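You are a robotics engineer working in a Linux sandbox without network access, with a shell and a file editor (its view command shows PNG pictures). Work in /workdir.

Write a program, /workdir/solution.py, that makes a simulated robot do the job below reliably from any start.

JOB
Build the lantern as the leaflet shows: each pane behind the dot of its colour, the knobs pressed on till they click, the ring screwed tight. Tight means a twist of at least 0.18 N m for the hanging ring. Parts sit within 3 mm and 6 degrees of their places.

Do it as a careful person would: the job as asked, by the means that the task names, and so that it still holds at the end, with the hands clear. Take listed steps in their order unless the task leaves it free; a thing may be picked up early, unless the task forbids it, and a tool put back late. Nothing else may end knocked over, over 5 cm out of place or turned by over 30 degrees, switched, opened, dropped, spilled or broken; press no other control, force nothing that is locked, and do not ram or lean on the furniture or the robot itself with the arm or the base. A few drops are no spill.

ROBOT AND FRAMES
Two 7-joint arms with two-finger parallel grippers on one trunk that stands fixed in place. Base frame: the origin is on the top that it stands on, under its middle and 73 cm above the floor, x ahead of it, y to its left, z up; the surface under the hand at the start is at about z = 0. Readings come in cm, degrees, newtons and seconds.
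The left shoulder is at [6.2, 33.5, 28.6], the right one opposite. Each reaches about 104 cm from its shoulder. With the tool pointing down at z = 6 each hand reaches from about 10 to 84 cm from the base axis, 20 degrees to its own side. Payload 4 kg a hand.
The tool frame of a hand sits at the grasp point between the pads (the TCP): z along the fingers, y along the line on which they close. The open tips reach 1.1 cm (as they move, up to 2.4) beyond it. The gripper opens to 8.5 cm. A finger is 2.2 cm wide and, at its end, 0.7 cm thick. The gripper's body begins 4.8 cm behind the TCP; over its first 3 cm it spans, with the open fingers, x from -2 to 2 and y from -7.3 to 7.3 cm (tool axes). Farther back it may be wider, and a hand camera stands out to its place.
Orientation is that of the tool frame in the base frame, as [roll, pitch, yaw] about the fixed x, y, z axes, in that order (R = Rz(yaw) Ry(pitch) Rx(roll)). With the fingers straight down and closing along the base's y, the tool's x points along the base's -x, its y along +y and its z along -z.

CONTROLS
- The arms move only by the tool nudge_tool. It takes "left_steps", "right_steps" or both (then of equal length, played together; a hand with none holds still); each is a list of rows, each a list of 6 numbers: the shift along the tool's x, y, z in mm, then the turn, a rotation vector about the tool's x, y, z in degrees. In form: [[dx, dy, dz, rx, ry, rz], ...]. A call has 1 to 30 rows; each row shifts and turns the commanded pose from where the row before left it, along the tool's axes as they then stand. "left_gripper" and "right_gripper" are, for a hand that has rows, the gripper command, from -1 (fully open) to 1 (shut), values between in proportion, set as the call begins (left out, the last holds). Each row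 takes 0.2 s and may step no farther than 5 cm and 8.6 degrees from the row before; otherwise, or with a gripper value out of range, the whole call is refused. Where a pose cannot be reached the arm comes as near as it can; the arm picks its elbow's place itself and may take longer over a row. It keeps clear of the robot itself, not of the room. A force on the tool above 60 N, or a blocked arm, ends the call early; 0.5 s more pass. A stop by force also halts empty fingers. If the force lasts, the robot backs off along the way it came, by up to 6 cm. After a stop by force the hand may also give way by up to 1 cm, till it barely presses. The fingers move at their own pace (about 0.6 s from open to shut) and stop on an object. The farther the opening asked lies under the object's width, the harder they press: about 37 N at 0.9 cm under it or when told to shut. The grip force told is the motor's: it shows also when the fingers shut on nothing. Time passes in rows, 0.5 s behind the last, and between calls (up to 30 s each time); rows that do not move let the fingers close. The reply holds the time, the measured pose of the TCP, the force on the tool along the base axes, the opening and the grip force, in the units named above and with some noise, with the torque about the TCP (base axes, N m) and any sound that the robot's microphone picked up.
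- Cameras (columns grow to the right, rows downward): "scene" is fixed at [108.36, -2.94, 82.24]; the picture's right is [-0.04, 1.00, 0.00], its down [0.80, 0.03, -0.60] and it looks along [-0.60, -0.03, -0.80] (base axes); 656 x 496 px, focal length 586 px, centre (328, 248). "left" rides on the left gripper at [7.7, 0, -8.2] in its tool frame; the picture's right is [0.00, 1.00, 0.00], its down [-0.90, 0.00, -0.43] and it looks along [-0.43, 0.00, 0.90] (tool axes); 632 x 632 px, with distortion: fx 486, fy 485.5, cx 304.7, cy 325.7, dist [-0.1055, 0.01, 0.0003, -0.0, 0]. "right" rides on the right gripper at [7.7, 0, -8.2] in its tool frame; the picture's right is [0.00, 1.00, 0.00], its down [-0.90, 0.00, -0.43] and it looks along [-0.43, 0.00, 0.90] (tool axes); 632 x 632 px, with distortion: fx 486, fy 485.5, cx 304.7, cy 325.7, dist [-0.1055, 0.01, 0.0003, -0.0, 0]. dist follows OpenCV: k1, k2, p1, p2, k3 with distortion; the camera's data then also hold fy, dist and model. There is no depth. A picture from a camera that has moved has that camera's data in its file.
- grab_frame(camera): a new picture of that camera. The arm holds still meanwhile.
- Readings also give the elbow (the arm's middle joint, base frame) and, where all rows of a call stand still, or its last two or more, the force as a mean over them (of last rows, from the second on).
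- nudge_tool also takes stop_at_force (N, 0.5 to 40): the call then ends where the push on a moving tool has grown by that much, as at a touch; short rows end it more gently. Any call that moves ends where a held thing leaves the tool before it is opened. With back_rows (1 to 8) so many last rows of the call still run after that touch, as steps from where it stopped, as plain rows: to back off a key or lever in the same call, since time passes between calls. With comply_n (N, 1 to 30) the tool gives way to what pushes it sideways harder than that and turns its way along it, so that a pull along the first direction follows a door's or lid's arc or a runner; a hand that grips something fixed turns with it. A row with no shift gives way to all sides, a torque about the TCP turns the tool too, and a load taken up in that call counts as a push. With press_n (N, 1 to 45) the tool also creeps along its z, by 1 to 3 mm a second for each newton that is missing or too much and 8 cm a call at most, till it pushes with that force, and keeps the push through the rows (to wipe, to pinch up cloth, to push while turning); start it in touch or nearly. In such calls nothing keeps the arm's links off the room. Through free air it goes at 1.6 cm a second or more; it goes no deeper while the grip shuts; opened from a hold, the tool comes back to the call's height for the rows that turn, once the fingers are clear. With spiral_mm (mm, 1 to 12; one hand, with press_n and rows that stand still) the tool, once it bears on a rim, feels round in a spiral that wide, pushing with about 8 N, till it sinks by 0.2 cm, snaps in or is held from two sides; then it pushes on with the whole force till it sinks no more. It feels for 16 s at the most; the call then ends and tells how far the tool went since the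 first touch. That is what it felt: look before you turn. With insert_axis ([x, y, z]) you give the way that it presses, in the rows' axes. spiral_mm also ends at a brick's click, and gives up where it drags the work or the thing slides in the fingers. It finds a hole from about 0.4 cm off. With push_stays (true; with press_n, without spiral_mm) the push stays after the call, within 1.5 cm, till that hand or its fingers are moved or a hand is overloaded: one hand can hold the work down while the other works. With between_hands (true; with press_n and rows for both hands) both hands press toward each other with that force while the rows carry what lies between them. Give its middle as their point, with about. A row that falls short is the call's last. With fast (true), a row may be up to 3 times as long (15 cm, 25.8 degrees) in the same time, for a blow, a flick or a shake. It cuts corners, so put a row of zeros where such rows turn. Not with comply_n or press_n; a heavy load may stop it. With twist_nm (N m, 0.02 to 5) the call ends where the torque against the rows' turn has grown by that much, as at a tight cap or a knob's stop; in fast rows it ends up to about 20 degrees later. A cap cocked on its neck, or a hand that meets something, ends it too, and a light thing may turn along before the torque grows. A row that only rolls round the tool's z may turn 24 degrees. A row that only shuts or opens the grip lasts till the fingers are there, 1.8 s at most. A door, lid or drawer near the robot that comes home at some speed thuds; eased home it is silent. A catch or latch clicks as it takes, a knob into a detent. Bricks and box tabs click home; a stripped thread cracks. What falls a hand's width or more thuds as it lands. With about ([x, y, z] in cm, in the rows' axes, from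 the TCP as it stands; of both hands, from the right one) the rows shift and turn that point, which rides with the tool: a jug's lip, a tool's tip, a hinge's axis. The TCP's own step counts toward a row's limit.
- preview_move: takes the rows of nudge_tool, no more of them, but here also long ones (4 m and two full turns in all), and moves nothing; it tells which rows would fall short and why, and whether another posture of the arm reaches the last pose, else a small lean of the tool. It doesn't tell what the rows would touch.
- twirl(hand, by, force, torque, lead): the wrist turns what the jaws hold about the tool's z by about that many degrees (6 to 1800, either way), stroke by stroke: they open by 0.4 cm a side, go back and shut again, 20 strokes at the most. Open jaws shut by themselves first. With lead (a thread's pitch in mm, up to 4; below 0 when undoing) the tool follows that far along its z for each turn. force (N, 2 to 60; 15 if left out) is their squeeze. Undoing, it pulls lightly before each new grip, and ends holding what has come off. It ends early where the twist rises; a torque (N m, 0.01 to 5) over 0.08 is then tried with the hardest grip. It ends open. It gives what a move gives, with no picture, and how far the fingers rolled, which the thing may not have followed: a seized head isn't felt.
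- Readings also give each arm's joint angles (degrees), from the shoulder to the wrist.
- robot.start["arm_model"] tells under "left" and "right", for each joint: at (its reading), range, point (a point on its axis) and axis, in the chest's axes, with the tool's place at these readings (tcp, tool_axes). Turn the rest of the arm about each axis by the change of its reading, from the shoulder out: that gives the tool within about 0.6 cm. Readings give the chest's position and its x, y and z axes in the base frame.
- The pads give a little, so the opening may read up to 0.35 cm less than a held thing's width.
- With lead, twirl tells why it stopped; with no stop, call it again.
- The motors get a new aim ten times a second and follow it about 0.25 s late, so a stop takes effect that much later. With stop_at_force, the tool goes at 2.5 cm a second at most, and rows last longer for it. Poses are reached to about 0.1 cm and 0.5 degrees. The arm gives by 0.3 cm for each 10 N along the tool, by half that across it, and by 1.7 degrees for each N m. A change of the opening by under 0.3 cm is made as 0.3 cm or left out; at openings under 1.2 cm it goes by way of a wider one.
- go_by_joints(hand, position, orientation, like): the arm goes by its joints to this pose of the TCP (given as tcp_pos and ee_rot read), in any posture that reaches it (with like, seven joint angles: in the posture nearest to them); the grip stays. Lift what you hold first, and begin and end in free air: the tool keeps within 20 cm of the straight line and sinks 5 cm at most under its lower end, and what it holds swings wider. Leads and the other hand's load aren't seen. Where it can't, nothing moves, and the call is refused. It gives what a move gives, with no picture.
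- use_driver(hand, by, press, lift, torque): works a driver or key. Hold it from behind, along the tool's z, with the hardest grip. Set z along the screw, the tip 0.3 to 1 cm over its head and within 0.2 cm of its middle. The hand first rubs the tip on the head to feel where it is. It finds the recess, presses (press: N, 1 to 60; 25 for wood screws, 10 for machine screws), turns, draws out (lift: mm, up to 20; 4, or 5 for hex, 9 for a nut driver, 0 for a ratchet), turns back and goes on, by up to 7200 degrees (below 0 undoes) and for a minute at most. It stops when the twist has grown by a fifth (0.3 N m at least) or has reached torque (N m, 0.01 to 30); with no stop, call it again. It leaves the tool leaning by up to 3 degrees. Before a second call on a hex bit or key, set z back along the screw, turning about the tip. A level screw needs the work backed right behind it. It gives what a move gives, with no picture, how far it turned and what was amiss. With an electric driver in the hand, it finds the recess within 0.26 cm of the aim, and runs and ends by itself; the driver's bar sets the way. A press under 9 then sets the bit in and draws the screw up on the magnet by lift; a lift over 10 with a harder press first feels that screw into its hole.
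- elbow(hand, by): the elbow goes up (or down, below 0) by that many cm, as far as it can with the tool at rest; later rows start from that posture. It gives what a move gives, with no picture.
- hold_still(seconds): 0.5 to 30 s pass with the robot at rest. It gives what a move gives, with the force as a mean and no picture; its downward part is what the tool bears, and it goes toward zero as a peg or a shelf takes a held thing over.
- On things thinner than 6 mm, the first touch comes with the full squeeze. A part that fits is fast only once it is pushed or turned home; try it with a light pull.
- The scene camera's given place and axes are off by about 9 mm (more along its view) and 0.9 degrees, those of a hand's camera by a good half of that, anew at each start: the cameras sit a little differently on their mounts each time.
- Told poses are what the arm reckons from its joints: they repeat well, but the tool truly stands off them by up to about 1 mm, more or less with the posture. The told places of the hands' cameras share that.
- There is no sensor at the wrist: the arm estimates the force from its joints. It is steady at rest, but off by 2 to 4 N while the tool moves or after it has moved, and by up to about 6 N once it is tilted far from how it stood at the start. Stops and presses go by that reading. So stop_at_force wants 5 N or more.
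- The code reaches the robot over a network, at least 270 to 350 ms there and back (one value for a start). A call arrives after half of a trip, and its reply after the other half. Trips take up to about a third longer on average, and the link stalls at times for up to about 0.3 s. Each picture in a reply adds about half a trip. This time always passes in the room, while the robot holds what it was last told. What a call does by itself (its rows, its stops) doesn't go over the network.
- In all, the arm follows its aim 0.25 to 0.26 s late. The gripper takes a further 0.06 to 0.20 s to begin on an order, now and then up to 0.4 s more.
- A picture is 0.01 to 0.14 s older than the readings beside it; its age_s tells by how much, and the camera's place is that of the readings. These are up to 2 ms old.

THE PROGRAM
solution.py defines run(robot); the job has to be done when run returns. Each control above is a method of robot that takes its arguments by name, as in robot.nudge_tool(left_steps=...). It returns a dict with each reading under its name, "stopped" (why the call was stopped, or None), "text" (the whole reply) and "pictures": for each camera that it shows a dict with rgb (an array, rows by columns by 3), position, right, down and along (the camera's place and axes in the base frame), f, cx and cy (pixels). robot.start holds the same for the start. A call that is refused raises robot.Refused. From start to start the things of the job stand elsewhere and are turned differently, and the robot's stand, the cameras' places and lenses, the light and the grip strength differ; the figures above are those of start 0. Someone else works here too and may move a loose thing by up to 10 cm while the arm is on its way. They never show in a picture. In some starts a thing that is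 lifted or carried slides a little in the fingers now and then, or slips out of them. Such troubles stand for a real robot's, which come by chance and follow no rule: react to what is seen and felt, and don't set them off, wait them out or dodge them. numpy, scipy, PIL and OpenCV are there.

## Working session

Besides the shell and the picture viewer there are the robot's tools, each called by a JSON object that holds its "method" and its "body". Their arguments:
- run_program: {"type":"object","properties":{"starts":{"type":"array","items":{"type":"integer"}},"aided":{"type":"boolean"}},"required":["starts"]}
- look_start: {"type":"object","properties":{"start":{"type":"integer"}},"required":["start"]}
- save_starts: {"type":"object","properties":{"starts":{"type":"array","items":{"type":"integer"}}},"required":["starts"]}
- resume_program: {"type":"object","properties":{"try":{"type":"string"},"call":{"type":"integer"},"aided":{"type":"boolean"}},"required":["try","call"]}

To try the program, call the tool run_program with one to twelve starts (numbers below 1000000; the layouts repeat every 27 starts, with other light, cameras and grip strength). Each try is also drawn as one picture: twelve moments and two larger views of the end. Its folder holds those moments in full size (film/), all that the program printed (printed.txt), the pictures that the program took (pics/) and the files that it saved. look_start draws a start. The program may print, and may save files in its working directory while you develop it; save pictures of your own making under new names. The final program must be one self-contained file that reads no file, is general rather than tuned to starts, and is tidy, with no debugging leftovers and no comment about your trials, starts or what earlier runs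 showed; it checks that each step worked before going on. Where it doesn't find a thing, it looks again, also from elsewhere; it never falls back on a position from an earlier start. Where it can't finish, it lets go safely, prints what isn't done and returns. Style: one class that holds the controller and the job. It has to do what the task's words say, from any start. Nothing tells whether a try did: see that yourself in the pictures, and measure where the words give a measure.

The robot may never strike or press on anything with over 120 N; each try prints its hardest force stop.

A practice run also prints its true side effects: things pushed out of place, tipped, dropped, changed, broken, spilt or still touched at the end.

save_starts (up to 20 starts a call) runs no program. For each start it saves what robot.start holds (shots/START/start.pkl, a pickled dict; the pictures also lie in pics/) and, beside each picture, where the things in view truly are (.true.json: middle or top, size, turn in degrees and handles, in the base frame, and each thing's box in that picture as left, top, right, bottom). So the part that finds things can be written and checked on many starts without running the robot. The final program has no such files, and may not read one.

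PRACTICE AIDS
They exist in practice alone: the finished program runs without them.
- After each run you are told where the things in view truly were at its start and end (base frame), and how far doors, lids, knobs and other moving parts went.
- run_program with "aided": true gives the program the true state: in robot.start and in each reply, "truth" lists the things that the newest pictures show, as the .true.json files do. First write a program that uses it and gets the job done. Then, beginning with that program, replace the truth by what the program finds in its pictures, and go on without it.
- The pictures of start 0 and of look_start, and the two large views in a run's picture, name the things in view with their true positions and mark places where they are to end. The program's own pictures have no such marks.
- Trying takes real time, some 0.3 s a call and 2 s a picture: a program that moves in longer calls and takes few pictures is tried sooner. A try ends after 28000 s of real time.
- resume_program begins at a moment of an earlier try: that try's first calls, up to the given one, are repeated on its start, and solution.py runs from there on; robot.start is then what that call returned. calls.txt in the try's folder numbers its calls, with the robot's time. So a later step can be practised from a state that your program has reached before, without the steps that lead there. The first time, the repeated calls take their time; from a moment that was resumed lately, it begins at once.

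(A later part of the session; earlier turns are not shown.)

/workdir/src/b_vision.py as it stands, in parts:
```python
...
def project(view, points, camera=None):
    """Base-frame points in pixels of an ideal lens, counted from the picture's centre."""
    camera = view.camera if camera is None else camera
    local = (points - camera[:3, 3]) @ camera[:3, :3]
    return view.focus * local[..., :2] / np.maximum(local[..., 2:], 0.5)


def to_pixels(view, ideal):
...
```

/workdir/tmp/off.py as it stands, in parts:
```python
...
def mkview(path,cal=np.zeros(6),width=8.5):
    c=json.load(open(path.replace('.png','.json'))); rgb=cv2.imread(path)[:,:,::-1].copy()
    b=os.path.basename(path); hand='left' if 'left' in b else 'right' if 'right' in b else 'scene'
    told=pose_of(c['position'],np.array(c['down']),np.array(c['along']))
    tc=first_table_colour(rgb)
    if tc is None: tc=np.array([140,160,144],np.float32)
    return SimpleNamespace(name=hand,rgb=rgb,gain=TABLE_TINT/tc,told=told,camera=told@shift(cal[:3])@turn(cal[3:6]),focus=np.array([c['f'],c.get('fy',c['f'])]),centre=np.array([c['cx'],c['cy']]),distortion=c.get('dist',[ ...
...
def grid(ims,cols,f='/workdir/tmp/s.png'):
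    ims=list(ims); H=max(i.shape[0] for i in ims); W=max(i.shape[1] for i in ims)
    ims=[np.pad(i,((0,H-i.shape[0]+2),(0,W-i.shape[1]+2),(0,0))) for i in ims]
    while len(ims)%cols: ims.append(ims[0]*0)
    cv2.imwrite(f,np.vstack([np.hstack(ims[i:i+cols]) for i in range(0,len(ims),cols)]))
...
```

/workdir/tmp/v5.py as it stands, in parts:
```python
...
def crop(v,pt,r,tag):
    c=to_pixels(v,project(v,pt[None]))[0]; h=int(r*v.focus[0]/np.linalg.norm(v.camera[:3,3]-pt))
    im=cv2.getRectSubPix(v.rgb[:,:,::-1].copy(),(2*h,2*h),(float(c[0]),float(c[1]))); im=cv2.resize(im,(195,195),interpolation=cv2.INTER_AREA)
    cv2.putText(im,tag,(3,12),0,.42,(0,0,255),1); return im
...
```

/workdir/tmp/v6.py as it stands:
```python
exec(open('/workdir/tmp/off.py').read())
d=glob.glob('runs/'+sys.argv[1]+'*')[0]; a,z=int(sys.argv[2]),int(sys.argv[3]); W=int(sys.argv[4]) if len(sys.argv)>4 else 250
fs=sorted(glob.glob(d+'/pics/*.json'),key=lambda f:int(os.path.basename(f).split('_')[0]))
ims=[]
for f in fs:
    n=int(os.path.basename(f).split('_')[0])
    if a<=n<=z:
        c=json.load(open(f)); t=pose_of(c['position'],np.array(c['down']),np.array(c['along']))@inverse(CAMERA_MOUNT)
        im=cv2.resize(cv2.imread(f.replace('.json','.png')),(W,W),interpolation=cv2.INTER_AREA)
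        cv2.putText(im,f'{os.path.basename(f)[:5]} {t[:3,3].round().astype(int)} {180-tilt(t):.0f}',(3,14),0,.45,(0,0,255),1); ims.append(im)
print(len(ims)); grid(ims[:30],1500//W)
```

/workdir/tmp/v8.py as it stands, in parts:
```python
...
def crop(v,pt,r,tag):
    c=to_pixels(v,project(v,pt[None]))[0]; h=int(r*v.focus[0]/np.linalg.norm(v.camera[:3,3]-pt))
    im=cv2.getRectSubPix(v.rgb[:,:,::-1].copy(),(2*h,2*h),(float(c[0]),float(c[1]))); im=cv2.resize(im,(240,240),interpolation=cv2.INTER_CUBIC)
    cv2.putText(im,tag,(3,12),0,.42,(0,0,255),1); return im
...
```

{"method": "run_program", "body": {"starts": [50047,50048,50049,50050,50051,50052,50053,50054,50055,50056,50057,50064]}}

```text
start 50047: the program ran to its end; ended at 1980 s after 763 calls; force stops 0; side effects: none; picture: runs/041_start50047/film.png
truly, at the start (base frame, cm): lantern frame middle [46.4, -3.0, 7.6], turned -5.0 degrees; lantern candlestick middle [41.4, 11.8, 1.9], turned 52.0 degrees; drip pan middle [39.6, 20.9, 1.4], turned 135.0 degrees; lantern candle middle [34.2, 16.8, 3.3], turned 53.0 degrees; red lantern pane middle [65.2, -19.0, 6.8], turned 135.0 degrees; yellow lantern pane middle [66.0, -28.0, 6.8], turned 135.0 degrees; green lantern pane middle [67.2, -12.7, 6.8], turned 135.0 degrees; blue lantern pane middle [72.3, -26.0, 6.8], turned 135.0 degrees; red lantern pane middle [57.0, -27.2, 6.8], turned 135.0 degrees; yellow lantern pane middle [74.2, -19.8, 6.8], turned 135.0 degrees; green lantern pane middle [59.0, -20.9, 6.8], turned 135.0 degrees; blue lantern pane middle [64.1, -34.2, 6.8], turned 135.0 degrees; lantern roof middle [20.2, 19.4, 5.0], turned 135.0 degrees; lantern crown middle [29.8, 25.4, 1.7], turned -54.0 degrees;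 smoke hood middle [25.7, 40.9, 1.1], turned -134.0 degrees; acorn knob middle [69.6, -6.7, 1.9], turned 135.0 degrees
truly, at the end (base frame, cm): lantern frame middle [46.5, -3.0, 7.6], turned -5.0 degrees; red lantern pane middle [52.3, -1.3, 7.8], turned 107.0 degrees; yellow lantern pane middle [49.3, 2.4, 7.8], turned 152.0 degrees; blue lantern pane middle [52.0, -5.9, 7.8], turned -118.0 degrees; lantern roof middle [46.5, -3.0, 18.1], turned -6.0 degrees; lantern crown middle [46.5, -3.0, 18.8], turned 179.0 degrees; smoke hood middle [46.5, -3.0, 20.8], turned 31.0 degrees; acorn knob middle [41.3, 3.2, 15.3], turned 92.0 degrees; acorn knob middle [52.7, 2.1, 15.3], turned 147.0 degrees; acorn knob middle [51.6, -9.3, 15.3], turned -93.0 degrees; acorn knob middle [40.2, -8.2, 15.3], turned -133.0 degrees; hanging ring middle [46.5, -3.0, 23.6], turned -126.0 degrees
knob: something is in the way: stopped in row 3 (right hand): the held thing left the tool; the commanded pose is now the measured one
knob: it is out of reach
All parts are fitted.

start 50048: the program ran to its end; ended at 2151 s after 797 calls; force stops 0; side effects: none; picture: runs/041_start50048/film.png
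truly, at the start (base frame, cm): lantern frame middle [45.9, -5.5, 7.6], turned -146.0 degrees; lantern candlestick middle [36.5, 13.3, 4.6], turned 96.0 degrees; drip pan middle [39.6, 20.9, 1.4], turned 135.0 degrees; lantern candle middle [30.3, 6.4, 3.3], turned -72.0 degrees; red lantern pane middle [65.2, -19.0, 6.8], turned 135.0 degrees; yellow lantern pane middle [66.0, -28.0, 6.8], turned 135.0 degrees; green lantern pane middle [67.2, -12.7, 6.8], turned 135.0 degrees; blue lantern pane middle [72.3, -26.0, 6.8], turned 135.0 degrees; red lantern pane middle [57.0, -27.2, 6.8], turned 135.0 degrees; yellow lantern pane middle [74.2, -19.8, 6.8], turned 135.0 degrees; green lantern pane middle [59.0, -20.9, 6.8], turned 135.0 degrees; blue lantern pane middle [64.1, -34.2, 6.8], turned 135.0 degrees; lantern roof middle [17.2, 21.3, 5.0], turned 137.0 degrees; lantern crown middle [31.3, 26.0, 1.7], turned -168.0 degrees; smoke hood middle [20.2, 40.2, 0.6], turned 66.0 degrees; acorn knob middle [69.6, -6.7, 1.9], turned 135.0 degrees
truly, at the end (base frame, cm): lantern frame middle [45.8, -5.4, 7.6], turned -145.0 degrees; blue lantern pane middle [51.8, -4.0, 7.8], turned -78.0 degrees; red lantern pane middle [49.2, -0.1, 7.8], turned 147.0 degrees; yellow lantern pane middle [47.2, -11.5, 7.8], turned -168.0 degrees; green lantern pane middle [51.1, -8.7, 7.8], turned -123.0 degrees; lantern roof middle [45.8, -5.4, 18.1], turned 34.0 degrees; lantern crown middle [45.8, -5.3, 18.8], turned -99.0 degrees; smoke hood middle [45.9, -5.3, 20.8], turned 93.0 degrees; acorn knob middle [53.8, -6.8, 15.3], turned 133.0 degrees; acorn knob middle [44.4, -13.4, 15.3], turned 73.0 degrees; acorn knob middle [47.2, 2.6, 15.3], turned 19.0 degrees; acorn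 knob middle [37.8, -4.0, 15.3], turned 120.0 degrees; hanging ring middle [45.8, -5.4, 23.6], turned -102.0 degrees; lantern leaflet middle [26.2, -24.7, 13.3], turned 129.0 degrees
knob: it is out of reach
knob: it does not sit right
All parts are fitted.

start 50049: the program ran to its end; ended at 1688 s after 656 calls; force stops 0; side effects: none; picture: runs/041_start50049/film.png
truly, at the start (base frame, cm): lantern frame middle [44.8, -2.4, 7.6], turned 146.0 degrees; lantern candlestick middle [34.2, 14.6, 4.6], turned 135.0 degrees; drip pan middle [39.6, 20.9, 1.4], turned 135.0 degrees; lantern candle middle [27.7, 12.0, 3.3], turned -154.0 degrees; red lantern pane middle [64.7, -18.5, 6.8], turned 132.0 degrees; yellow lantern pane middle [65.0, -27.6, 6.8], turned 132.0 degrees; green lantern pane middle [67.0, -12.4, 6.8], turned 132.0 degrees; blue lantern pane middle [71.4, -25.9, 6.8], turned 132.0 degrees; red lantern pane middle [56.1, -26.3, 6.8], turned 132.0 degrees; yellow lantern pane middle [73.7, -19.8, 6.8], turned 132.0 degrees; green lantern pane middle [58.4, -20.2, 6.8], turned 132.0 degrees; blue lantern pane middle [62.7, -33.7, 6.8], turned 132.0 degrees; lantern roof middle [14.9, 18.6, 5.0], turned 89.0 degrees; lantern crown middle [32.7, 25.7, 1.7], turned -24.0 degrees; smoke hood middle [23.2, 37.0, 1.2], turned 137.0 degrees; acorn knob middle [69.8, -6.5, 1.9], turned 132.0 degrees
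truly, at the end (base frame, cm): lantern frame middle [44.8, -2.4, 7.6], turned 146.0 degrees; yellow lantern pane middle [49.9, 1.0, 7.8], turned -57.0 degrees; blue lantern pane middle [48.2, -7.5, 7.8], turned 33.0 degrees; red lantern pane middle [50.9, -3.6, 7.8], turned 78.0 degrees; green lantern pane middle [43.5, -8.4, 7.8], turned 168.0 degrees; lantern roof middle [44.8, -2.4, 18.1], turned -125.0 degrees; lantern crown middle [44.8, -2.4, 18.8], turned 44.0 degrees; smoke hood middle [44.7, -2.4, 20.8], turned -175.0 degrees; acorn knob middle [52.7, -0.8, 15.3], turned -110.0 degrees; acorn knob middle [46.3, -10.3, 15.3], turned -61.0 degrees; acorn knob middle [36.8, -3.9, 15.3], turned 70.0 degrees; acorn knob middle [43.3, 5.6, 15.3], turned 73.0 degrees; hanging ring middle [44.8, -2.4, 23.6], turned -102.0 degrees; lantern leaflet middle [27.6, -25.3, 13.3], turned 130.0 degrees
All parts are fitted.

start 50050: the program ran to its end; ended at 1681 s after 661 calls; force stops 0; side effects: none; picture: runs/041_start50050/film.png
truly, at the start (base frame, cm): lantern frame middle [42.8, -8.8, 7.6], turned -74.0 degrees; lantern candlestick middle [49.5, 11.2, 4.6], turned 90.0 degrees; drip pan middle [58.8, 10.0, 1.4], turned 140.0 degrees; lantern candle middle [39.5, 15.3, 3.3], turned 62.0 degrees; red lantern pane middle [48.5, -33.9, 6.8], turned 87.0 degrees; yellow lantern pane middle [42.4, -40.6, 6.8], turned 87.0 degrees; green lantern pane middle [54.5, -31.2, 6.8], turned 87.0 degrees; blue lantern pane middle [48.0, -43.9, 6.8], turned 87.0 degrees; red lantern pane middle [36.9, -33.4, 6.8], turned 87.0 degrees; yellow lantern pane middle [54.0, -41.2, 6.8], turned 87.0 degrees; green lantern pane middle [42.9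, -30.7, 6.8], turned 87.0 degrees; blue lantern pane middle [36.4, -43.3, 6.8], turned 87.0 degrees; lantern roof middle [44.3, 28.5, 5.0], turned 142.0 degrees; lantern crown middle [60.1, 22.5, 1.7], turned -44.0 degrees; smoke hood middle [60.8, 39.4, 0.6], turned -19.0 degrees; acorn knob middle [60.6, -29.1, 1.9], turned 87.0 degrees
truly, at the end (base frame, cm): lantern frame middle [42.9, -8.8, 7.6], turned -74.0 degrees; yellow lantern pane middle [49.1, -9.4, 7.8], turned 84.0 degrees; green lantern pane middle [38.1, -12.7, 7.8], turned -51.0 degrees; blue lantern pane middle [42.3, -15.0, 7.8], turned -6.0 degrees; red lantern pane middle [46.8, -13.6, 7.8], turned -140.0 degrees; lantern roof middle [42.9, -8.8, 18.1], turned 106.0 degrees; lantern crown middle [42.8, -8.8, 18.8], turned 30.0 degrees; smoke hood middle [42.8, -8.8, 20.8], turned -86.0 degrees; acorn knob middle [46.7, -1.7, 15.3], turned -100.0 degrees; acorn knob middle [35.7, -4.9, 15.3], turned 5.0 degrees; acorn knob middle [50.0, -12.7, 15.3], turned -55.0 degrees; acorn knob middle [39.0, -15.9, 15.3], turned 142.0 degrees; hanging ring middle [42.9, -8.8, 23.6], turned 147.0 degrees; orange t-shirt middle [17.4, -55.8, 3.7], its own corners (two of the hem, then the upper outer ends) [[24.1, -55.6, 0.8], [18.5, -56.0, 0.8], [14.1, -46.3, 0.7], [22.9, -63.5, 0.7]], the middle of its top edge [7.1, -54.7, 0.8], 21% lying open; small wash basket middle [17.0, -54.8, 3.3], turned 90.0 degrees
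All parts are fitted.

start 50051: the program ran to its end; ended at 1947 s after 773 calls; force stops 0; side effects: none; picture: runs/041_start50051/film.png
truly, at the start (base frame, cm): lantern frame middle [46.4, 1.6, 7.6], turned -139.0 degrees; lantern candlestick middle [34.2, 14.6, 4.6], turned 135.0 degrees; drip pan middle [38.2, 22.1, 1.4], turned -40.0 degrees; lantern candle middle [29.6, 10.0, 3.3], turned 135.0 degrees; red lantern pane middle [65.1, -18.8, 6.8], turned 133.0 degrees; yellow lantern pane middle [65.7, -27.9, 6.8], turned 133.0 degrees; green lantern pane middle [67.2, -12.6, 6.8], turned 133.0 degrees; blue lantern pane middle [71.9, -26.0, 6.8], turned 133.0 degrees; red lantern pane middle [56.6, -26.8, 6.8], turned 133.0 degrees; yellow lantern pane middle [74.1, -19.9, 6.8], turned 133.0 degrees; green lantern pane middle [58.8, -20.6, 6.8], turned 133.0 degrees; blue lantern pane middle [63.5, -34.0, 6.8], turned 133.0 degrees; lantern roof middle [20.2, 17.5, 5.0], turned 122.0 degrees; lantern crown middle [32.4, 30.0, 1.7], turned -59.0 degrees; smoke hood middle [24.3, 38.6, 1.2], turned -139.0 degrees; acorn knob middle [69.8, -6.7, 1.9], turned 133.0 degrees
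truly, at the end (base frame, cm): lantern frame middle [46.7, 1.8, 7.6], turned -143.0 degrees; green lantern pane middle [52.0, -1.3, 7.8], turned -120.0 degrees; blue lantern pane middle [52.7, 3.3, 7.8], turned 105.0 degrees; yellow lantern pane middle [48.2, -4.2, 7.8], turned -165.0 degrees; lantern roof middle [46.7, 1.8, 18.1], turned 37.0 degrees; lantern crown middle [46.7, 1.8, 18.8], turned 24.0 degrees; smoke hood middle [46.7, 1.8, 20.8], turned -110.0 degrees; acorn knob middle [54.7, 0.7, 15.3], turned -148.0 degrees; acorn knob middle [38.6, 2.8, 15.3], turned 101.0 degrees; acorn knob middle [47.7, 9.8, 15.3], turned 24.0 degrees; acorn knob middle [45.6, -6.3, 15.3], turned -49.0 degrees; hanging ring middle [46.7, 1.8, 23.6], turned -112.0 degrees; lantern leaflet middle [26.7, -24.3, 13.3], turned 138.0 degrees
drip pan: the fingers met something
drip pan: it is not where it was seen before
All parts are fitted.

start 50052: the program ran to its end; ended at 1805 s after 687 calls; force stops 0; side effects: none; picture: runs/041_start50052/film.png
truly, at the start (base frame, cm): lantern frame middle [43.8, -3.2, 7.6], turned -54.0 degrees; lantern candlestick middle [34.5, 14.1, 4.6], turned -104.0 degrees; drip pan middle [41.6, 18.9, 1.4], turned 120.0 degrees; lantern candle middle [27.3, 9.0, 3.3], turned -157.0 degrees; red lantern pane middle [65.3, -17.6, 6.8], turned 138.0 degrees; yellow lantern pane middle [66.5, -26.6, 6.8], turned 138.0 degrees; green lantern pane middle [66.9, -11.3, 6.8], turned 138.0 degrees; blue lantern pane middle [72.7, -24.4, 6.8], turned 138.0 degrees; red lantern pane middle [57.4, -26.2, 6.8], turned 138.0 degrees; yellow lantern pane middle [74.3, -18.1, 6.8], turned 138.0 degrees; green lantern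 pane middle [59.1, -19.9, 6.8], turned 138.0 degrees; blue lantern pane middle [64.9, -32.9, 6.8], turned 138.0 degrees; lantern roof middle [18.4, 20.7, 5.0], turned 88.0 degrees; lantern crown middle [35.4, 25.1, 1.7], turned 130.0 degrees; smoke hood middle [26.4, 36.1, 1.2], turned -35.0 degrees; acorn knob middle [69.1, -5.2, 1.9], turned 138.0 degrees
truly, at the end (base frame, cm): lantern frame middle [43.9, -3.3, 7.6], turned -54.0 degrees; red lantern pane middle [49.2, -6.4, 7.8], turned -121.0 degrees; yellow lantern pane middle [49.9, -1.8, 7.8], turned -76.0 degrees; green lantern pane middle [40.7, -8.5, 7.8], turned 149.0 degrees; yellow lantern pane middle [37.9, -4.8, 7.8], turned 104.0 degrees; blue lantern pane middle [45.4, -9.3, 7.8], turned 14.0 degrees; lantern roof middle [43.9, -3.3, 18.1], turned 35.0 degrees; lantern crown middle [44.0, -3.3, 18.8], turned 3.0 degrees; smoke hood middle [44.0, -3.3, 20.8], turned 125.0 degrees; acorn knob middle [42.7, -11.3, 15.3], turned 166.0 degrees; acorn knob middle [35.9, -2.0, 15.3], turned 151.0 degrees; acorn knob middle [51.9, -4.5, 15.3], turned -117.0 degrees; acorn knob middle [45.1, 4.7, 15.3], turned 67.0 degrees; hanging ring middle [43.9, -3.3, 23.6], turned -100.0 degrees
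All parts are fitted.

start 50053: the program ran to its end; ended at 1838 s after 675 calls; force stops 0; side effects: none; picture: runs/041_start50053/film.png
truly, at the start (base frame, cm): lantern frame middle [48.1, -5.6, 7.6], turned 34.0 degrees; lantern candlestick middle [37.5, 13.9, 4.6], turned -92.0 degrees; drip pan middle [42.5, 21.3, 1.4], turned 129.0 degrees; lantern candle middle [31.1, 9.6, 3.3], turned 135.0 degrees; red lantern pane middle [65.2, -19.0, 6.8], turned 135.0 degrees; yellow lantern pane middle [66.0, -28.0, 6.8], turned 135.0 degrees; green lantern pane middle [67.2, -12.7, 6.8], turned 135.0 degrees; blue lantern pane middle [72.3, -26.0, 6.8], turned 135.0 degrees; red lantern pane middle [57.0, -27.2, 6.8], turned 135.0 degrees; yellow lantern pane middle [74.2, -19.8, 6.8], turned 135.0 degrees; green lantern pane middle [59.0, -20.9, 6.8], turned 135.0 degrees; blue lantern pane middle [64.1, -34.2, 6.8], turned 135.0 degrees; lantern roof middle [15.3, 18.0, 5.0], turned 8.0 degrees; lantern crown middle [23.0, 39.8, 0.9], turned -131.0 degrees; smoke hood middle [32.3, 22.6, 1.4], turned -42.0 degrees; acorn knob middle [69.6, -6.7, 1.9], turned 135.0 degrees
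truly, at the end (base frame, cm): lantern frame middle [48.1, -5.6, 7.6], turned 34.0 degrees; red lantern pane middle [51.5, -0.4, 7.8], turned -35.0 degrees; blue lantern pane middle [54.2, -4.3, 7.8], turned 101.0 degrees; green lantern pane middle [53.3, -9.0, 7.8], turned 56.0 degrees; lantern roof middle [48.1, -5.6, 18.1], turned -57.0 degrees; lantern crown middle [48.1, -5.5, 18.8], turned 67.0 degrees; smoke hood middle [48.1, -5.5, 20.8], turned -136.0 degrees; acorn knob middle [46.5, -13.5, 15.3], turned -66.0 degrees; acorn knob middle [49.7, 2.4, 15.3], turned 53.0 degrees; acorn knob middle [56.0, -7.2, 15.3], turned -153.0 degrees; acorn knob middle [40.2, -4.0, 15.3], turned -169.0 degrees; hanging ring middle [48.1, -5.6, 23.6], turned -103.0 degrees
smoke hood: it is out of reach
All parts are fitted.

start 50054: the program ran to its end; ended at 1656 s after 635 calls; force stops 0; side effects: none; picture: runs/041_start50054/film.png
truly, at the start (base frame, cm): lantern frame middle [49.9, -11.4, 7.6], turned -67.0 degrees; lantern candlestick middle [49.5, 11.2, 4.6], turned 90.0 degrees; drip pan middle [57.5, 13.1, 1.4], turned -108.0 degrees; lantern candle middle [44.9, 14.4, 3.3], turned 38.0 degrees; red lantern pane middle [47.7, -34.5, 6.8], turned 90.0 degrees; yellow lantern pane middle [41.9, -41.5, 6.8], turned 90.0 degrees; green lantern pane middle [53.5, -31.5, 6.8], turned 90.0 degrees; blue lantern pane middle [47.7, -44.5, 6.8], turned 90.0 degrees; red lantern pane middle [36.1, -34.5, 6.8], turned 90.0 degrees; yellow lantern pane middle [53.5, -41.5, 6.8], turned 90.0 degrees; green lantern pane middle [41.9, -31.5, 6.8], turned 90.0 degrees; blue lantern pane middle [36.1, -44.5, 6.8], turned 90.0 degrees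; lantern roof middle [43.6, 34.7, 5.0], turned 62.0 degrees; lantern crown middle [57.8, 20.5, 1.7], turned 90.0 degrees; smoke hood middle [62.5, 29.5, 1.3], turned 51.0 degrees; acorn knob middle [59.5, -29.0, 1.9], turned 90.0 degrees
truly, at the end (base frame, cm): lantern frame middle [49.9, -11.5, 7.6], turned -66.0 degrees; red lantern pane middle [54.4, -15.7, 7.8], turned 46.0 degrees; yellow lantern pane middle [56.2, -11.3, 7.8], turned 91.0 degrees; blue lantern pane middle [50.0, -17.7, 7.8], turned -179.0 degrees; green lantern pane middle [45.6, -15.9, 7.8], turned -44.0 degrees; lantern roof middle [49.9, -11.5, 18.1], turned -67.0 degrees; lantern crown middle [50.0, -11.4, 18.8], turned 101.0 degrees; smoke hood middle [49.9, -11.5, 20.8], turned -108.0 degrees; acorn knob middle [57.5, -14.4, 15.3], turned 2.0 degrees; acorn knob middle [52.9, -3.9, 15.3], turned -98.0 degrees; acorn knob middle [47.0, -19.0, 15.3], turned 91.0 degrees; acorn knob middle [42.4, -8.5, 15.3], turned -163.0 degrees; hanging ring middle [49.9, -11.5, 23.6], turned 67.0 degrees; orange t-shirt middle [17.4, -55.8, 3.7], its own corners (two of the hem, then the upper outer ends) [[24.1, -55.6, 0.8], [18.5, -56.0, 0.8], [14.1, -46.3, 0.7], [22.9, -63.5, 0.7]], the middle of its top edge [7.1, -54.7, 0.8], 21% lying open; small wash basket middle [17.0, -54.8, 3.3], turned 90.0 degrees
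All parts are fitted.

start 50055: the program ran to its end; ended at 2347 s after 848 calls; force stops 0; side effects: none; picture: runs/041_start50055/film.png
truly, at the start (base frame, cm): lantern frame middle [48.0, -1.6, 7.6], turned 19.0 degrees; lantern candlestick middle [37.1, 14.4, 4.6], turned -78.0 degrees; drip pan middle [40.9, 22.3, 1.4], turned 62.0 degrees; lantern candle middle [29.6, 10.0, 3.3], turned 135.0 degrees; red lantern pane middle [65.3, -18.4, 6.8], turned 135.0 degrees; yellow lantern pane middle [66.1, -27.5, 6.8], turned 135.0 degrees; green lantern pane middle [67.3, -12.2, 6.8], turned 135.0 degrees; blue lantern pane middle [72.3, -25.5, 6.8], turned 135.0 degrees; red lantern pane middle [57.1, -26.6, 6.8], turned 135.0 degrees; yellow lantern pane middle [74.3, -19.3, 6.8], turned 135.0 degrees; green lantern pane middle [59.1, -20.4, 6.8], turned 135.0 degrees; blue lantern pane middle [64.1, -33.7, 6.8], turned 135.0 degrees; lantern roof middle [14.0, 14.6, 5.0], turned -132.0 degrees; lantern crown middle [23.8, 40.0, 0.9], turned -22.0 degrees; smoke hood middle [30.4, 23.3, 1.4], turned -121.0 degrees; acorn knob middle [67.4, -6.5, 1.5], turned -84.0 degrees
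truly, at the end (base frame, cm): lantern frame middle [48.5, -0.7, 7.6], turned 10.0 degrees; red lantern pane middle [53.8, 2.6, 7.8], turned 123.0 degrees; yellow lantern pane middle [49.8, 5.4, 7.8], turned -12.0 degrees; blue lantern pane middle [54.6, -2.1, 7.8], turned 78.0 degrees; green lantern pane middle [51.8, -5.9, 7.8], turned -147.0 degrees; lantern roof middle [48.5, -0.7, 18.1], turned 99.0 degrees; lantern crown middle [48.4, -0.7, 18.8], turned -158.0 degrees; smoke hood middle [48.4, -0.7, 20.8], turned 60.0 degrees; acorn knob middle [55.1, -5.4, 15.3], turned -52.0 degrees; acorn knob middle [43.9, -7.3, 15.3], turned -100.0 degrees; acorn knob middle [41.9, 3.9, 15.3], turned 142.0 degrees; acorn knob middle [53.1, 5.9, 15.3], turned 77.0 degrees; hanging ring middle [48.5, -0.7, 23.6], turned -156.0 degrees
knob: it is out of reach
All parts are fitted.

start 50056: the program ran to its end; ended at 1718 s after 662 calls; force stops 0; side effects: none; picture: runs/041_start50056/film.png
truly, at the start (base frame, cm): lantern frame middle [44.8, -8.4, 7.6], turned 85.0 degrees; lantern candlestick middle [44.6, 16.6, 4.6], turned -99.0 degrees; drip pan middle [57.8, 11.8, 1.4], turned 90.0 degrees; lantern candle middle [51.2, 13.4, 3.3], turned -177.0 degrees; red lantern pane middle [47.6, -34.5, 6.8], turned 91.0 degrees; yellow lantern pane middle [42.0, -41.6, 6.8], turned 91.0 degrees; green lantern pane middle [53.3, -31.4, 6.8], turned 91.0 degrees; blue lantern pane middle [47.8, -44.5, 6.8], turned 91.0 degrees; red lantern pane middle [36.0, -34.8, 6.8], turned 91.0 degrees; yellow lantern pane middle [53.6, -41.4, 6.8], turned 91.0 degrees; green lantern pane middle [41.7, -31.6, 6.8], turned 91.0 degrees; blue lantern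 pane middle [36.2, -44.8, 6.8], turned 91.0 degrees; lantern roof middle [40.3, 32.0, 5.0], turned -160.0 degrees; lantern crown middle [61.0, 22.6, 1.7], turned -57.0 degrees; smoke hood middle [56.7, 34.9, 1.2], turned 77.0 degrees; acorn knob middle [59.3, -28.7, 1.9], turned 91.0 degrees
truly, at the end (base frame, cm): lantern frame middle [44.9, -8.4, 7.6], turned 85.0 degrees; red lantern pane middle [46.7, -14.3, 7.8], turned 18.0 degrees; green lantern pane middle [39.0, -10.2, 7.8], turned 108.0 degrees; blue lantern pane middle [42.0, -13.9, 7.8], turned -27.0 degrees; yellow lantern pane middle [50.4, -11.2, 7.8], turned 63.0 degrees; green lantern pane middle [50.8, -6.5, 7.8], turned 108.0 degrees; blue lantern pane middle [47.7, -2.8, 7.8], turned 153.0 degrees; lantern roof middle [44.9, -8.4, 18.1], turned -5.0 degrees; lantern crown middle [44.9, -8.4, 18.8], turned 42.0 degrees; smoke hood middle [44.8, -8.4, 20.8], turned 107.0 degrees; acorn knob middle [50.1, -14.6, 15.3], turned 169.0 degrees; acorn knob middle [51.1, -3.1, 15.3], turned -113.0 degrees; acorn knob middle [38.7, -13.6, 15.3], turned -100.0 degrees; hanging ring middle [44.9, -8.4, 23.6], turned 145.0 degrees; orange t-shirt middle [17.4, -55.8, 3.7], its own corners (two of the hem, then the upper outer ends) [[24.1, -55.6, 0.8], [18.5, -56.0, 0.8], [14.1, -46.3, 0.7], [22.9, -63.5, 0.7]], the middle of its top edge [7.1, -54.7, 0.8], 21% lying open; small wash basket middle [17.0, -54.8, 3.3], turned 90.0 degrees
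All parts are fitted.

start 50057: the program ran to its end; ended at 2216 s after 795 calls; force stops 0; side effects: none; picture: runs/041_start50057/film.png
truly, at the start (base frame, cm): lantern frame middle [46.5, -2.0, 7.6], turned 19.0 degrees; lantern candlestick middle [40.9, 8.9, 2.5], turned 35.0 degrees; drip pan middle [41.2, 20.7, 1.4], turned -113.0 degrees; lantern candle middle [29.6, 14.1, 3.3], turned -166.0 degrees; red lantern pane middle [65.2, -19.0, 6.8], turned 135.0 degrees; yellow lantern pane middle [66.0, -28.0, 6.8], turned 135.0 degrees; green lantern pane middle [67.2, -12.7, 6.8], turned 135.0 degrees; blue lantern pane middle [72.3, -26.0, 6.8], turned 135.0 degrees; red lantern pane middle [57.0, -27.2, 6.8], turned 135.0 degrees; yellow lantern pane middle [74.2, -19.8, 6.8], turned 135.0 degrees; green lantern pane middle [59.0, -20.9, 6.8], turned 135.0 degrees; blue lantern pane middle [64.1, -34.2, 6.8], turned 135.0 degrees; lantern roof middle [14.4, 16.8, 5.0], turned -155.0 degrees; lantern crown middle [37.2, 27.3, 1.7], turned 133.0 degrees; smoke hood middle [21.9, 32.0, 1.4], turned -64.0 degrees; acorn knob middle [69.6, -6.7, 1.9], turned 135.0 degrees
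truly, at the end (base frame, cm): lantern frame middle [46.6, -2.0, 7.6], turned 19.0 degrees; red lantern pane middle [51.2, 2.1, 7.8], turned -49.0 degrees; yellow lantern pane middle [46.2, -8.2, 7.8], turned 176.0 degrees; green lantern pane middle [50.7, -6.6, 7.8], turned 41.0 degrees; blue lantern pane middle [52.7, -2.4, 7.8], turned -94.0 degrees; lantern roof middle [46.6, -2.0, 18.1], turned 108.0 degrees; lantern crown middle [46.6, -2.0, 18.8], turned -126.0 degrees; smoke hood middle [46.6, -2.0, 20.8], turned 156.0 degrees; acorn knob middle [39.3, 1.6, 15.3], turned 59.0 degrees; acorn knob middle [53.8, -5.6, 15.3], turned -53.0 degrees; acorn knob middle [50.2, 5.2, 15.3], turned 153.0 degrees; acorn knob middle [43.0, -9.3, 15.3], turned -90.0 degrees; hanging ring middle [46.6, -2.0, 23.6], turned -127.0 degrees
candlestick: something is in the way: stopped in row 3 (left hand): the held thing left the tool; the commanded pose is now the measured one
knob: something is in the way: stopped in row 4 (right hand): the held thing left the tool; the commanded pose is now the measured one
All parts are fitted.

start 50064: the program ran to its end; ended at 2148 s after 766 calls; force stops 0; side effects: none; picture: runs/041_start50064/film.png
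truly, at the start (base frame, cm): lantern frame middle [46.5, -6.9, 7.6], turned 122.0 degrees; lantern candlestick middle [33.6, 15.8, 4.6], turned 10.0 degrees; drip pan middle [37.9, 21.1, 1.4], turned 135.0 degrees; lantern candle middle [33.4, 6.8, 1.0], turned -135.0 degrees; red lantern pane middle [64.9, -19.3, 6.8], turned 135.0 degrees; yellow lantern pane middle [65.8, -28.4, 6.8], turned 135.0 degrees; green lantern pane middle [66.9, -13.1, 6.8], turned 135.0 degrees; blue lantern pane middle [72.0, -26.4, 6.8], turned 135.0 degrees; red lantern pane middle [56.7, -27.5, 6.8], turned 135.0 degrees; yellow lantern pane middle [74.0, -20.1, 6.8], turned 135.0 degrees; green lantern pane middle [58.7, -21.3, 6.8], turned 135.0 degrees; blue lantern pane middle [63.8, -34.6, 6.8], turned 135.0 degrees; lantern roof middle [16.7, 20.1, 5.0], turned 25.0 degrees; lantern crown middle [31.8, 27.3, 1.7], turned 135.0 degrees; smoke hood middle [29.1, 34.6, 1.4], turned 133.0 degrees; acorn knob middle [69.4, -7.1, 1.9], turned 135.0 degrees
truly, at the end (base frame, cm): lantern frame middle [46.9, -6.9, 7.6], turned 120.0 degrees; red lantern pane middle [51.8, -10.6, 7.8], turned 52.0 degrees; yellow lantern pane middle [53.1, -6.1, 7.8], turned -83.0 degrees; green lantern pane middle [43.1, -11.7, 7.8], turned -38.0 degrees; green lantern pane middle [50.7, -2.0, 7.8], turned 142.0 degrees; blue lantern pane middle [47.6, -13.0, 7.8], turned 7.0 degrees; lantern roof middle [46.9, -6.9, 18.1], turned 119.0 degrees; lantern crown middle [46.9, -6.8, 18.8], turned 37.0 degrees; smoke hood middle [46.9, -6.8, 20.8], turned -130.0 degrees; acorn knob middle [39.1, -4.7, 15.3], turned 30.0 degrees; acorn knob middle [44.8, -14.7, 15.3], turned -82.0 degrees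; acorn knob middle [54.7, -9.0, 15.3], turned -141.0 degrees; acorn knob middle [49.1, 1.0, 15.3], turned 85.0 degrees; hanging ring middle [46.9, -6.9, 23.6], turned -104.0 degrees
ring: the fingers missed it
ring: it is out of reach
ring: the fingers missed it
All parts are fitted.
```

```bash
cd /workdir && python3 tmp/v5.py "{50047:(46.5,-3.0),50048:(45.8,-5.4),50049:(44.8,-2.4),50050:(42.9,-8.8),50051:(46.7,1.8),50052:(43.9,-3.3),50053:(48.1,-5.6),50054:(49.9,-11.5),50055:(48.3,-1.1),50056:(44.9,-8.4),50057:(46.6,-2.0),50064:(46.7,-6.9)}" 041; cat tmp/v7.py
```

```text
src5=open('/workdir/tmp/v5.py').read().split('ims=[]')[0]; exec(src5)
ims=[]
for run,(x,y) in eval(sys.argv[1]).items():
    d=glob.glob(f'runs/{sys.argv[2]}_start{run}')[0]; fs=sorted(glob.glob(d+'/pics/*.json'),key=lambda f:int(os.path.basename(f).split('_')[0]))
    near=[]
    for f in fs:
        c=json.load(open(f))
        if 'scene' in f: continue
        t=pose_of(c['position'],np.array(c['down']),np.array(c['along']))@inverse(CAMERA_MOUNT)
        near.append((f.replace('.json','.png'),np.hypot(t[0,3]-x,t[1,3]-y),t[2,3]))
    f=[f for f,r,z in near if z>29][-2]
    v=mkview(f); im=cv2.resize(v.rgb[:,:,::-1].copy(),(300,300),interpolation=cv2.INTER_AREA)
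    film=sorted(glob.glob(d+'/film/*'))
    c=[f for f,r,z in near if 6.5<r<11 and 16<z<21.5 and int(os.path.basename(f)[:3])>400]
    for f in (c[0],c[-1]):
        im=cv2.resize(cv2.imread(f)[100:500,110:510],(250,250),interpolation=cv2.INTER_AREA); cv2.putText(im,f'{run} {os.path.basename(f)[:3]}',(3,12),0,.42,(0,0,255),1); ims.append(im)
if sys.argv[2]=='039':
    d='runs/039_start50044/pics/'
    ims.append(cv2.resize(crop(mkview(glob.glob(d+'278*.png')[0]),np.array([50,4.1,12.3]),1.8,''),(250,250)))
    for n in (137,142,151,153,157):
        v=mkview(glob.glob(d+f'{n:03d}*.png')[0])
        print(n,[round(fit([v],FRAME,shift(p)@turn(Z,167.5),(.3,.3,.1,.5,.5,2),[])[1],2) for p in ([45.5,-2.4,0],[50,4.1,0])])
grid(ims,6)
```

View /workdir/tmp/s.png

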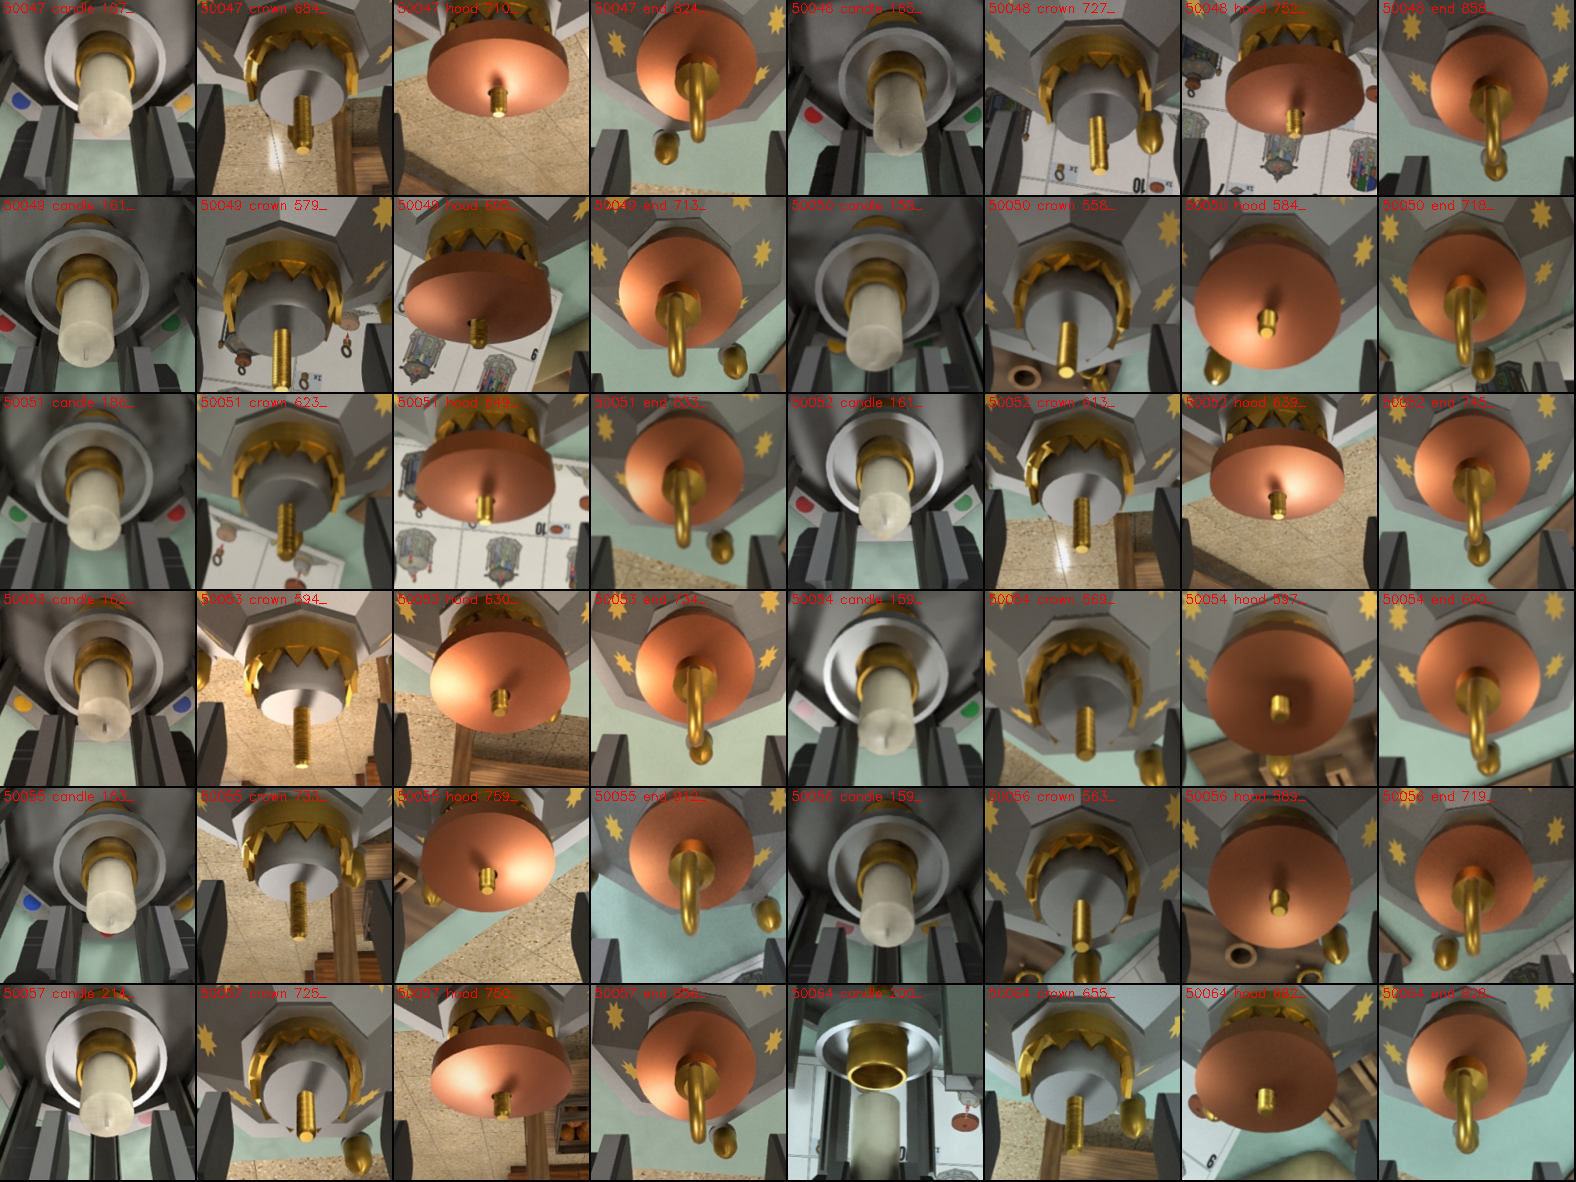

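```bash
cd /workdir && ls runs/041_start50064/pics | grep png | awk -F_ '$1>195 && $1<225' | tr '\n' ' '; ls runs/041_start50056/film; cat > tmp/v9.py <<'EOF'
src5=open('/workdir/tmp/v5.py').read().split('ims=[]')[0].replace('195,195','400,400').replace('INTER_AREA','INTER_CUBIC'); exec(src5)
fs=sorted(glob.glob('runs/041_start50064/pics/*.png')); fs=[f for f in fs if 200<int(os.path.basename(f)[:3])<216]
ims=[crop(mkview(f),np.array([46.5,-6.9,11]),4,os.path.basename(f)) for f in fs]
fs=sorted(glob.glob('runs/041_start50056/pics/*.png')); fs=[f for f in fs if 545<int(os.path.basename(f)[:3])<556]
ims+=[crop(mkview(f),np.array([44.9,-8.4,15]),11,'50056 '+os.path.basename(f)) for f in fs]
grid(ims,4)
EOF
python3 tmp/v9.py
```

```text
196_left.png 200_left.png 205_left.png 206_left.png 211_right.png 216_right.png 223_right.png 00_0s.png
01_35s.png
02_103s.png
03_187s.png
04_271s.png
05_382s.png
06_596s.png
07_827s.png
08_1024s.png
09_1197s.png
10_1478s.png
11_1718s.png
```

View /workdir/tmp/s.png

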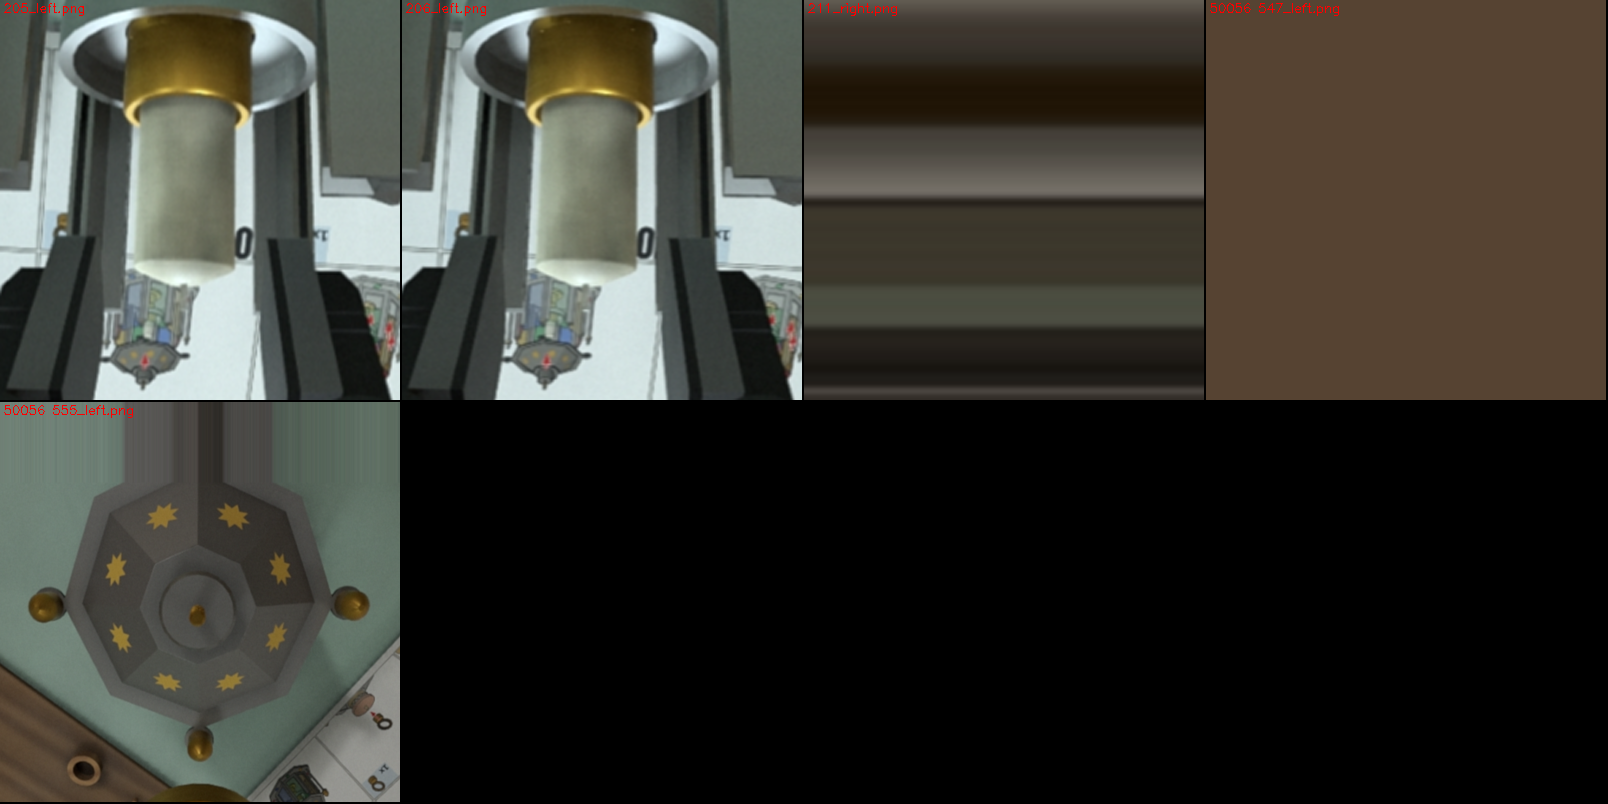

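```bash
cd /workdir && cat > tmp/v9.py <<'EOF'
src5=open('/workdir/tmp/v5.py').read().split('ims=[]')[0].replace('195,195','240,240').replace('INTER_AREA','INTER_CUBIC'); exec(src5)
fs=sorted(glob.glob('runs/041_start50056/pics/*.png')); fs=[f for f in fs if 555<int(os.path.basename(f)[:3])]
pt=np.array([39.7,-2.2,15.0]); ims=[]
for f in fs:
    v=mkview(f); c=to_pixels(v,project(v,pt[None]))[0]
    if (c>30).all() and (c<600).all() and (pt-v.camera[:3,3])@v.camera[:3,2]>3: ims.append(crop(v,pt,2.5,'50056 '+os.path.basename(f)))
grid(ims[-6:],6,'/workdir/tmp/s1.png')
EOF
python3 tmp/v9.py; python3 tmp/v6.py 041_start50064 683 790 250
```

```text
11
```

View /workdir/tmp/s1.png

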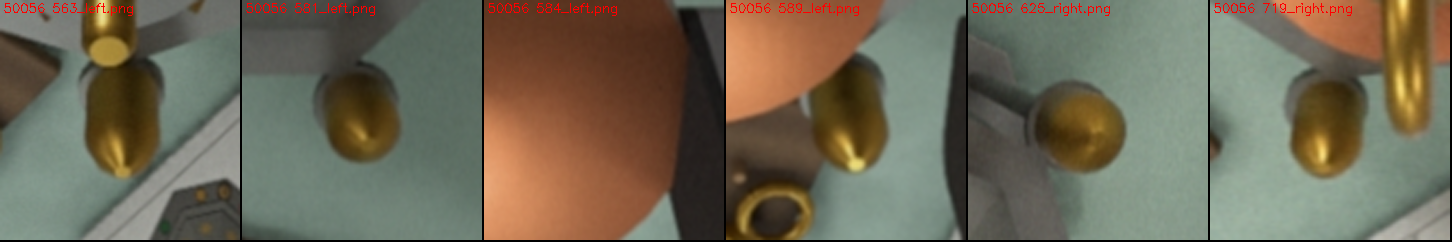

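View /workdir/tmp/s.png

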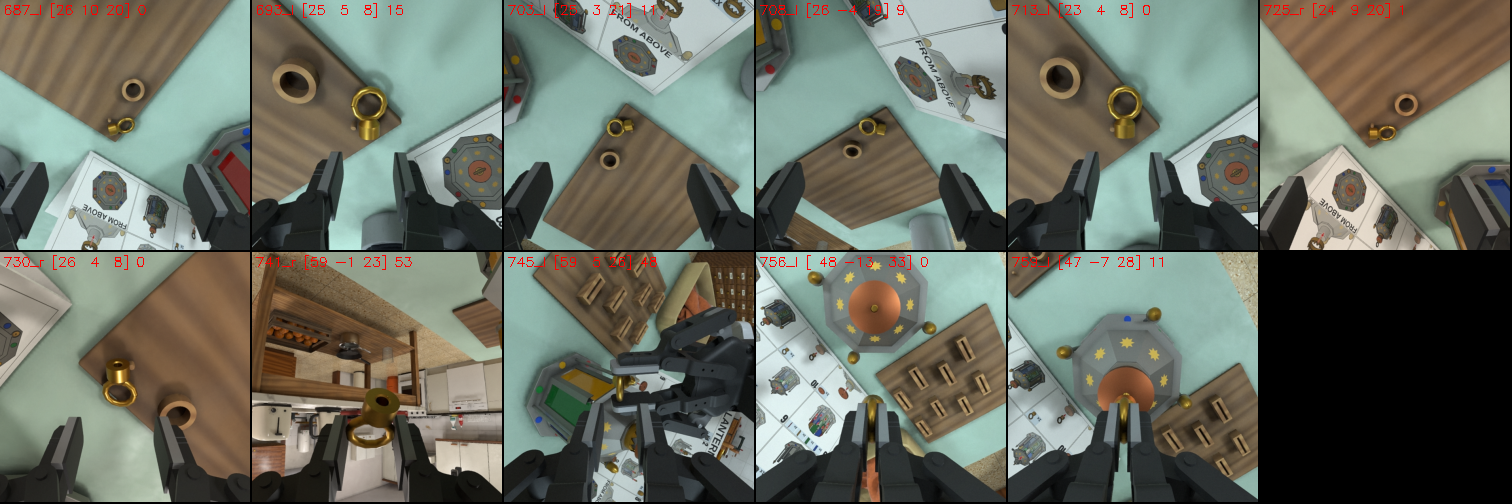

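```bash
cd /workdir && python3 tmp/v6.py 041_start50048 440 660 250; head -c 600 runs/041_start50055/calls.txt; grep -n -iE "heard|click|thud" runs/041_start50048/calls.txt | head
```

```text
34
1 7.8 s go_by_joints
2 15.9 s go_by_joints
3 16.2 s grab_frame
4 21.4 s go_by_joints
5 21.8 s grab_frame
6 24.0 s go_by_joints
7 24.4 s grab_frame
8 27.0 s go_by_joints
9 27.3 s grab_frame
10 29.5 s go_by_joints
11 29.9 s grab_frame
12 33.1 s go_by_joints
13 33.5 s grab_frame
14 35.6 s go_by_joints
15 36.0 s grab_frame
16 38.6 s go_by_joints
17 38.9 s grab_frame
18 41.2 s go_by_joints
19 41.6 s grab_frame
20 45.4 s go_by_joints
21 45.7 s grab_frame
22 48.4 s go_by_joints
23 48.8 s grab_frame
24 51.5 s go_by_joints
25 51.8 s grab_frame
26 54.0 s go_by_joints
27 54.3 s grab_frame
28 58.2 s go_by
```

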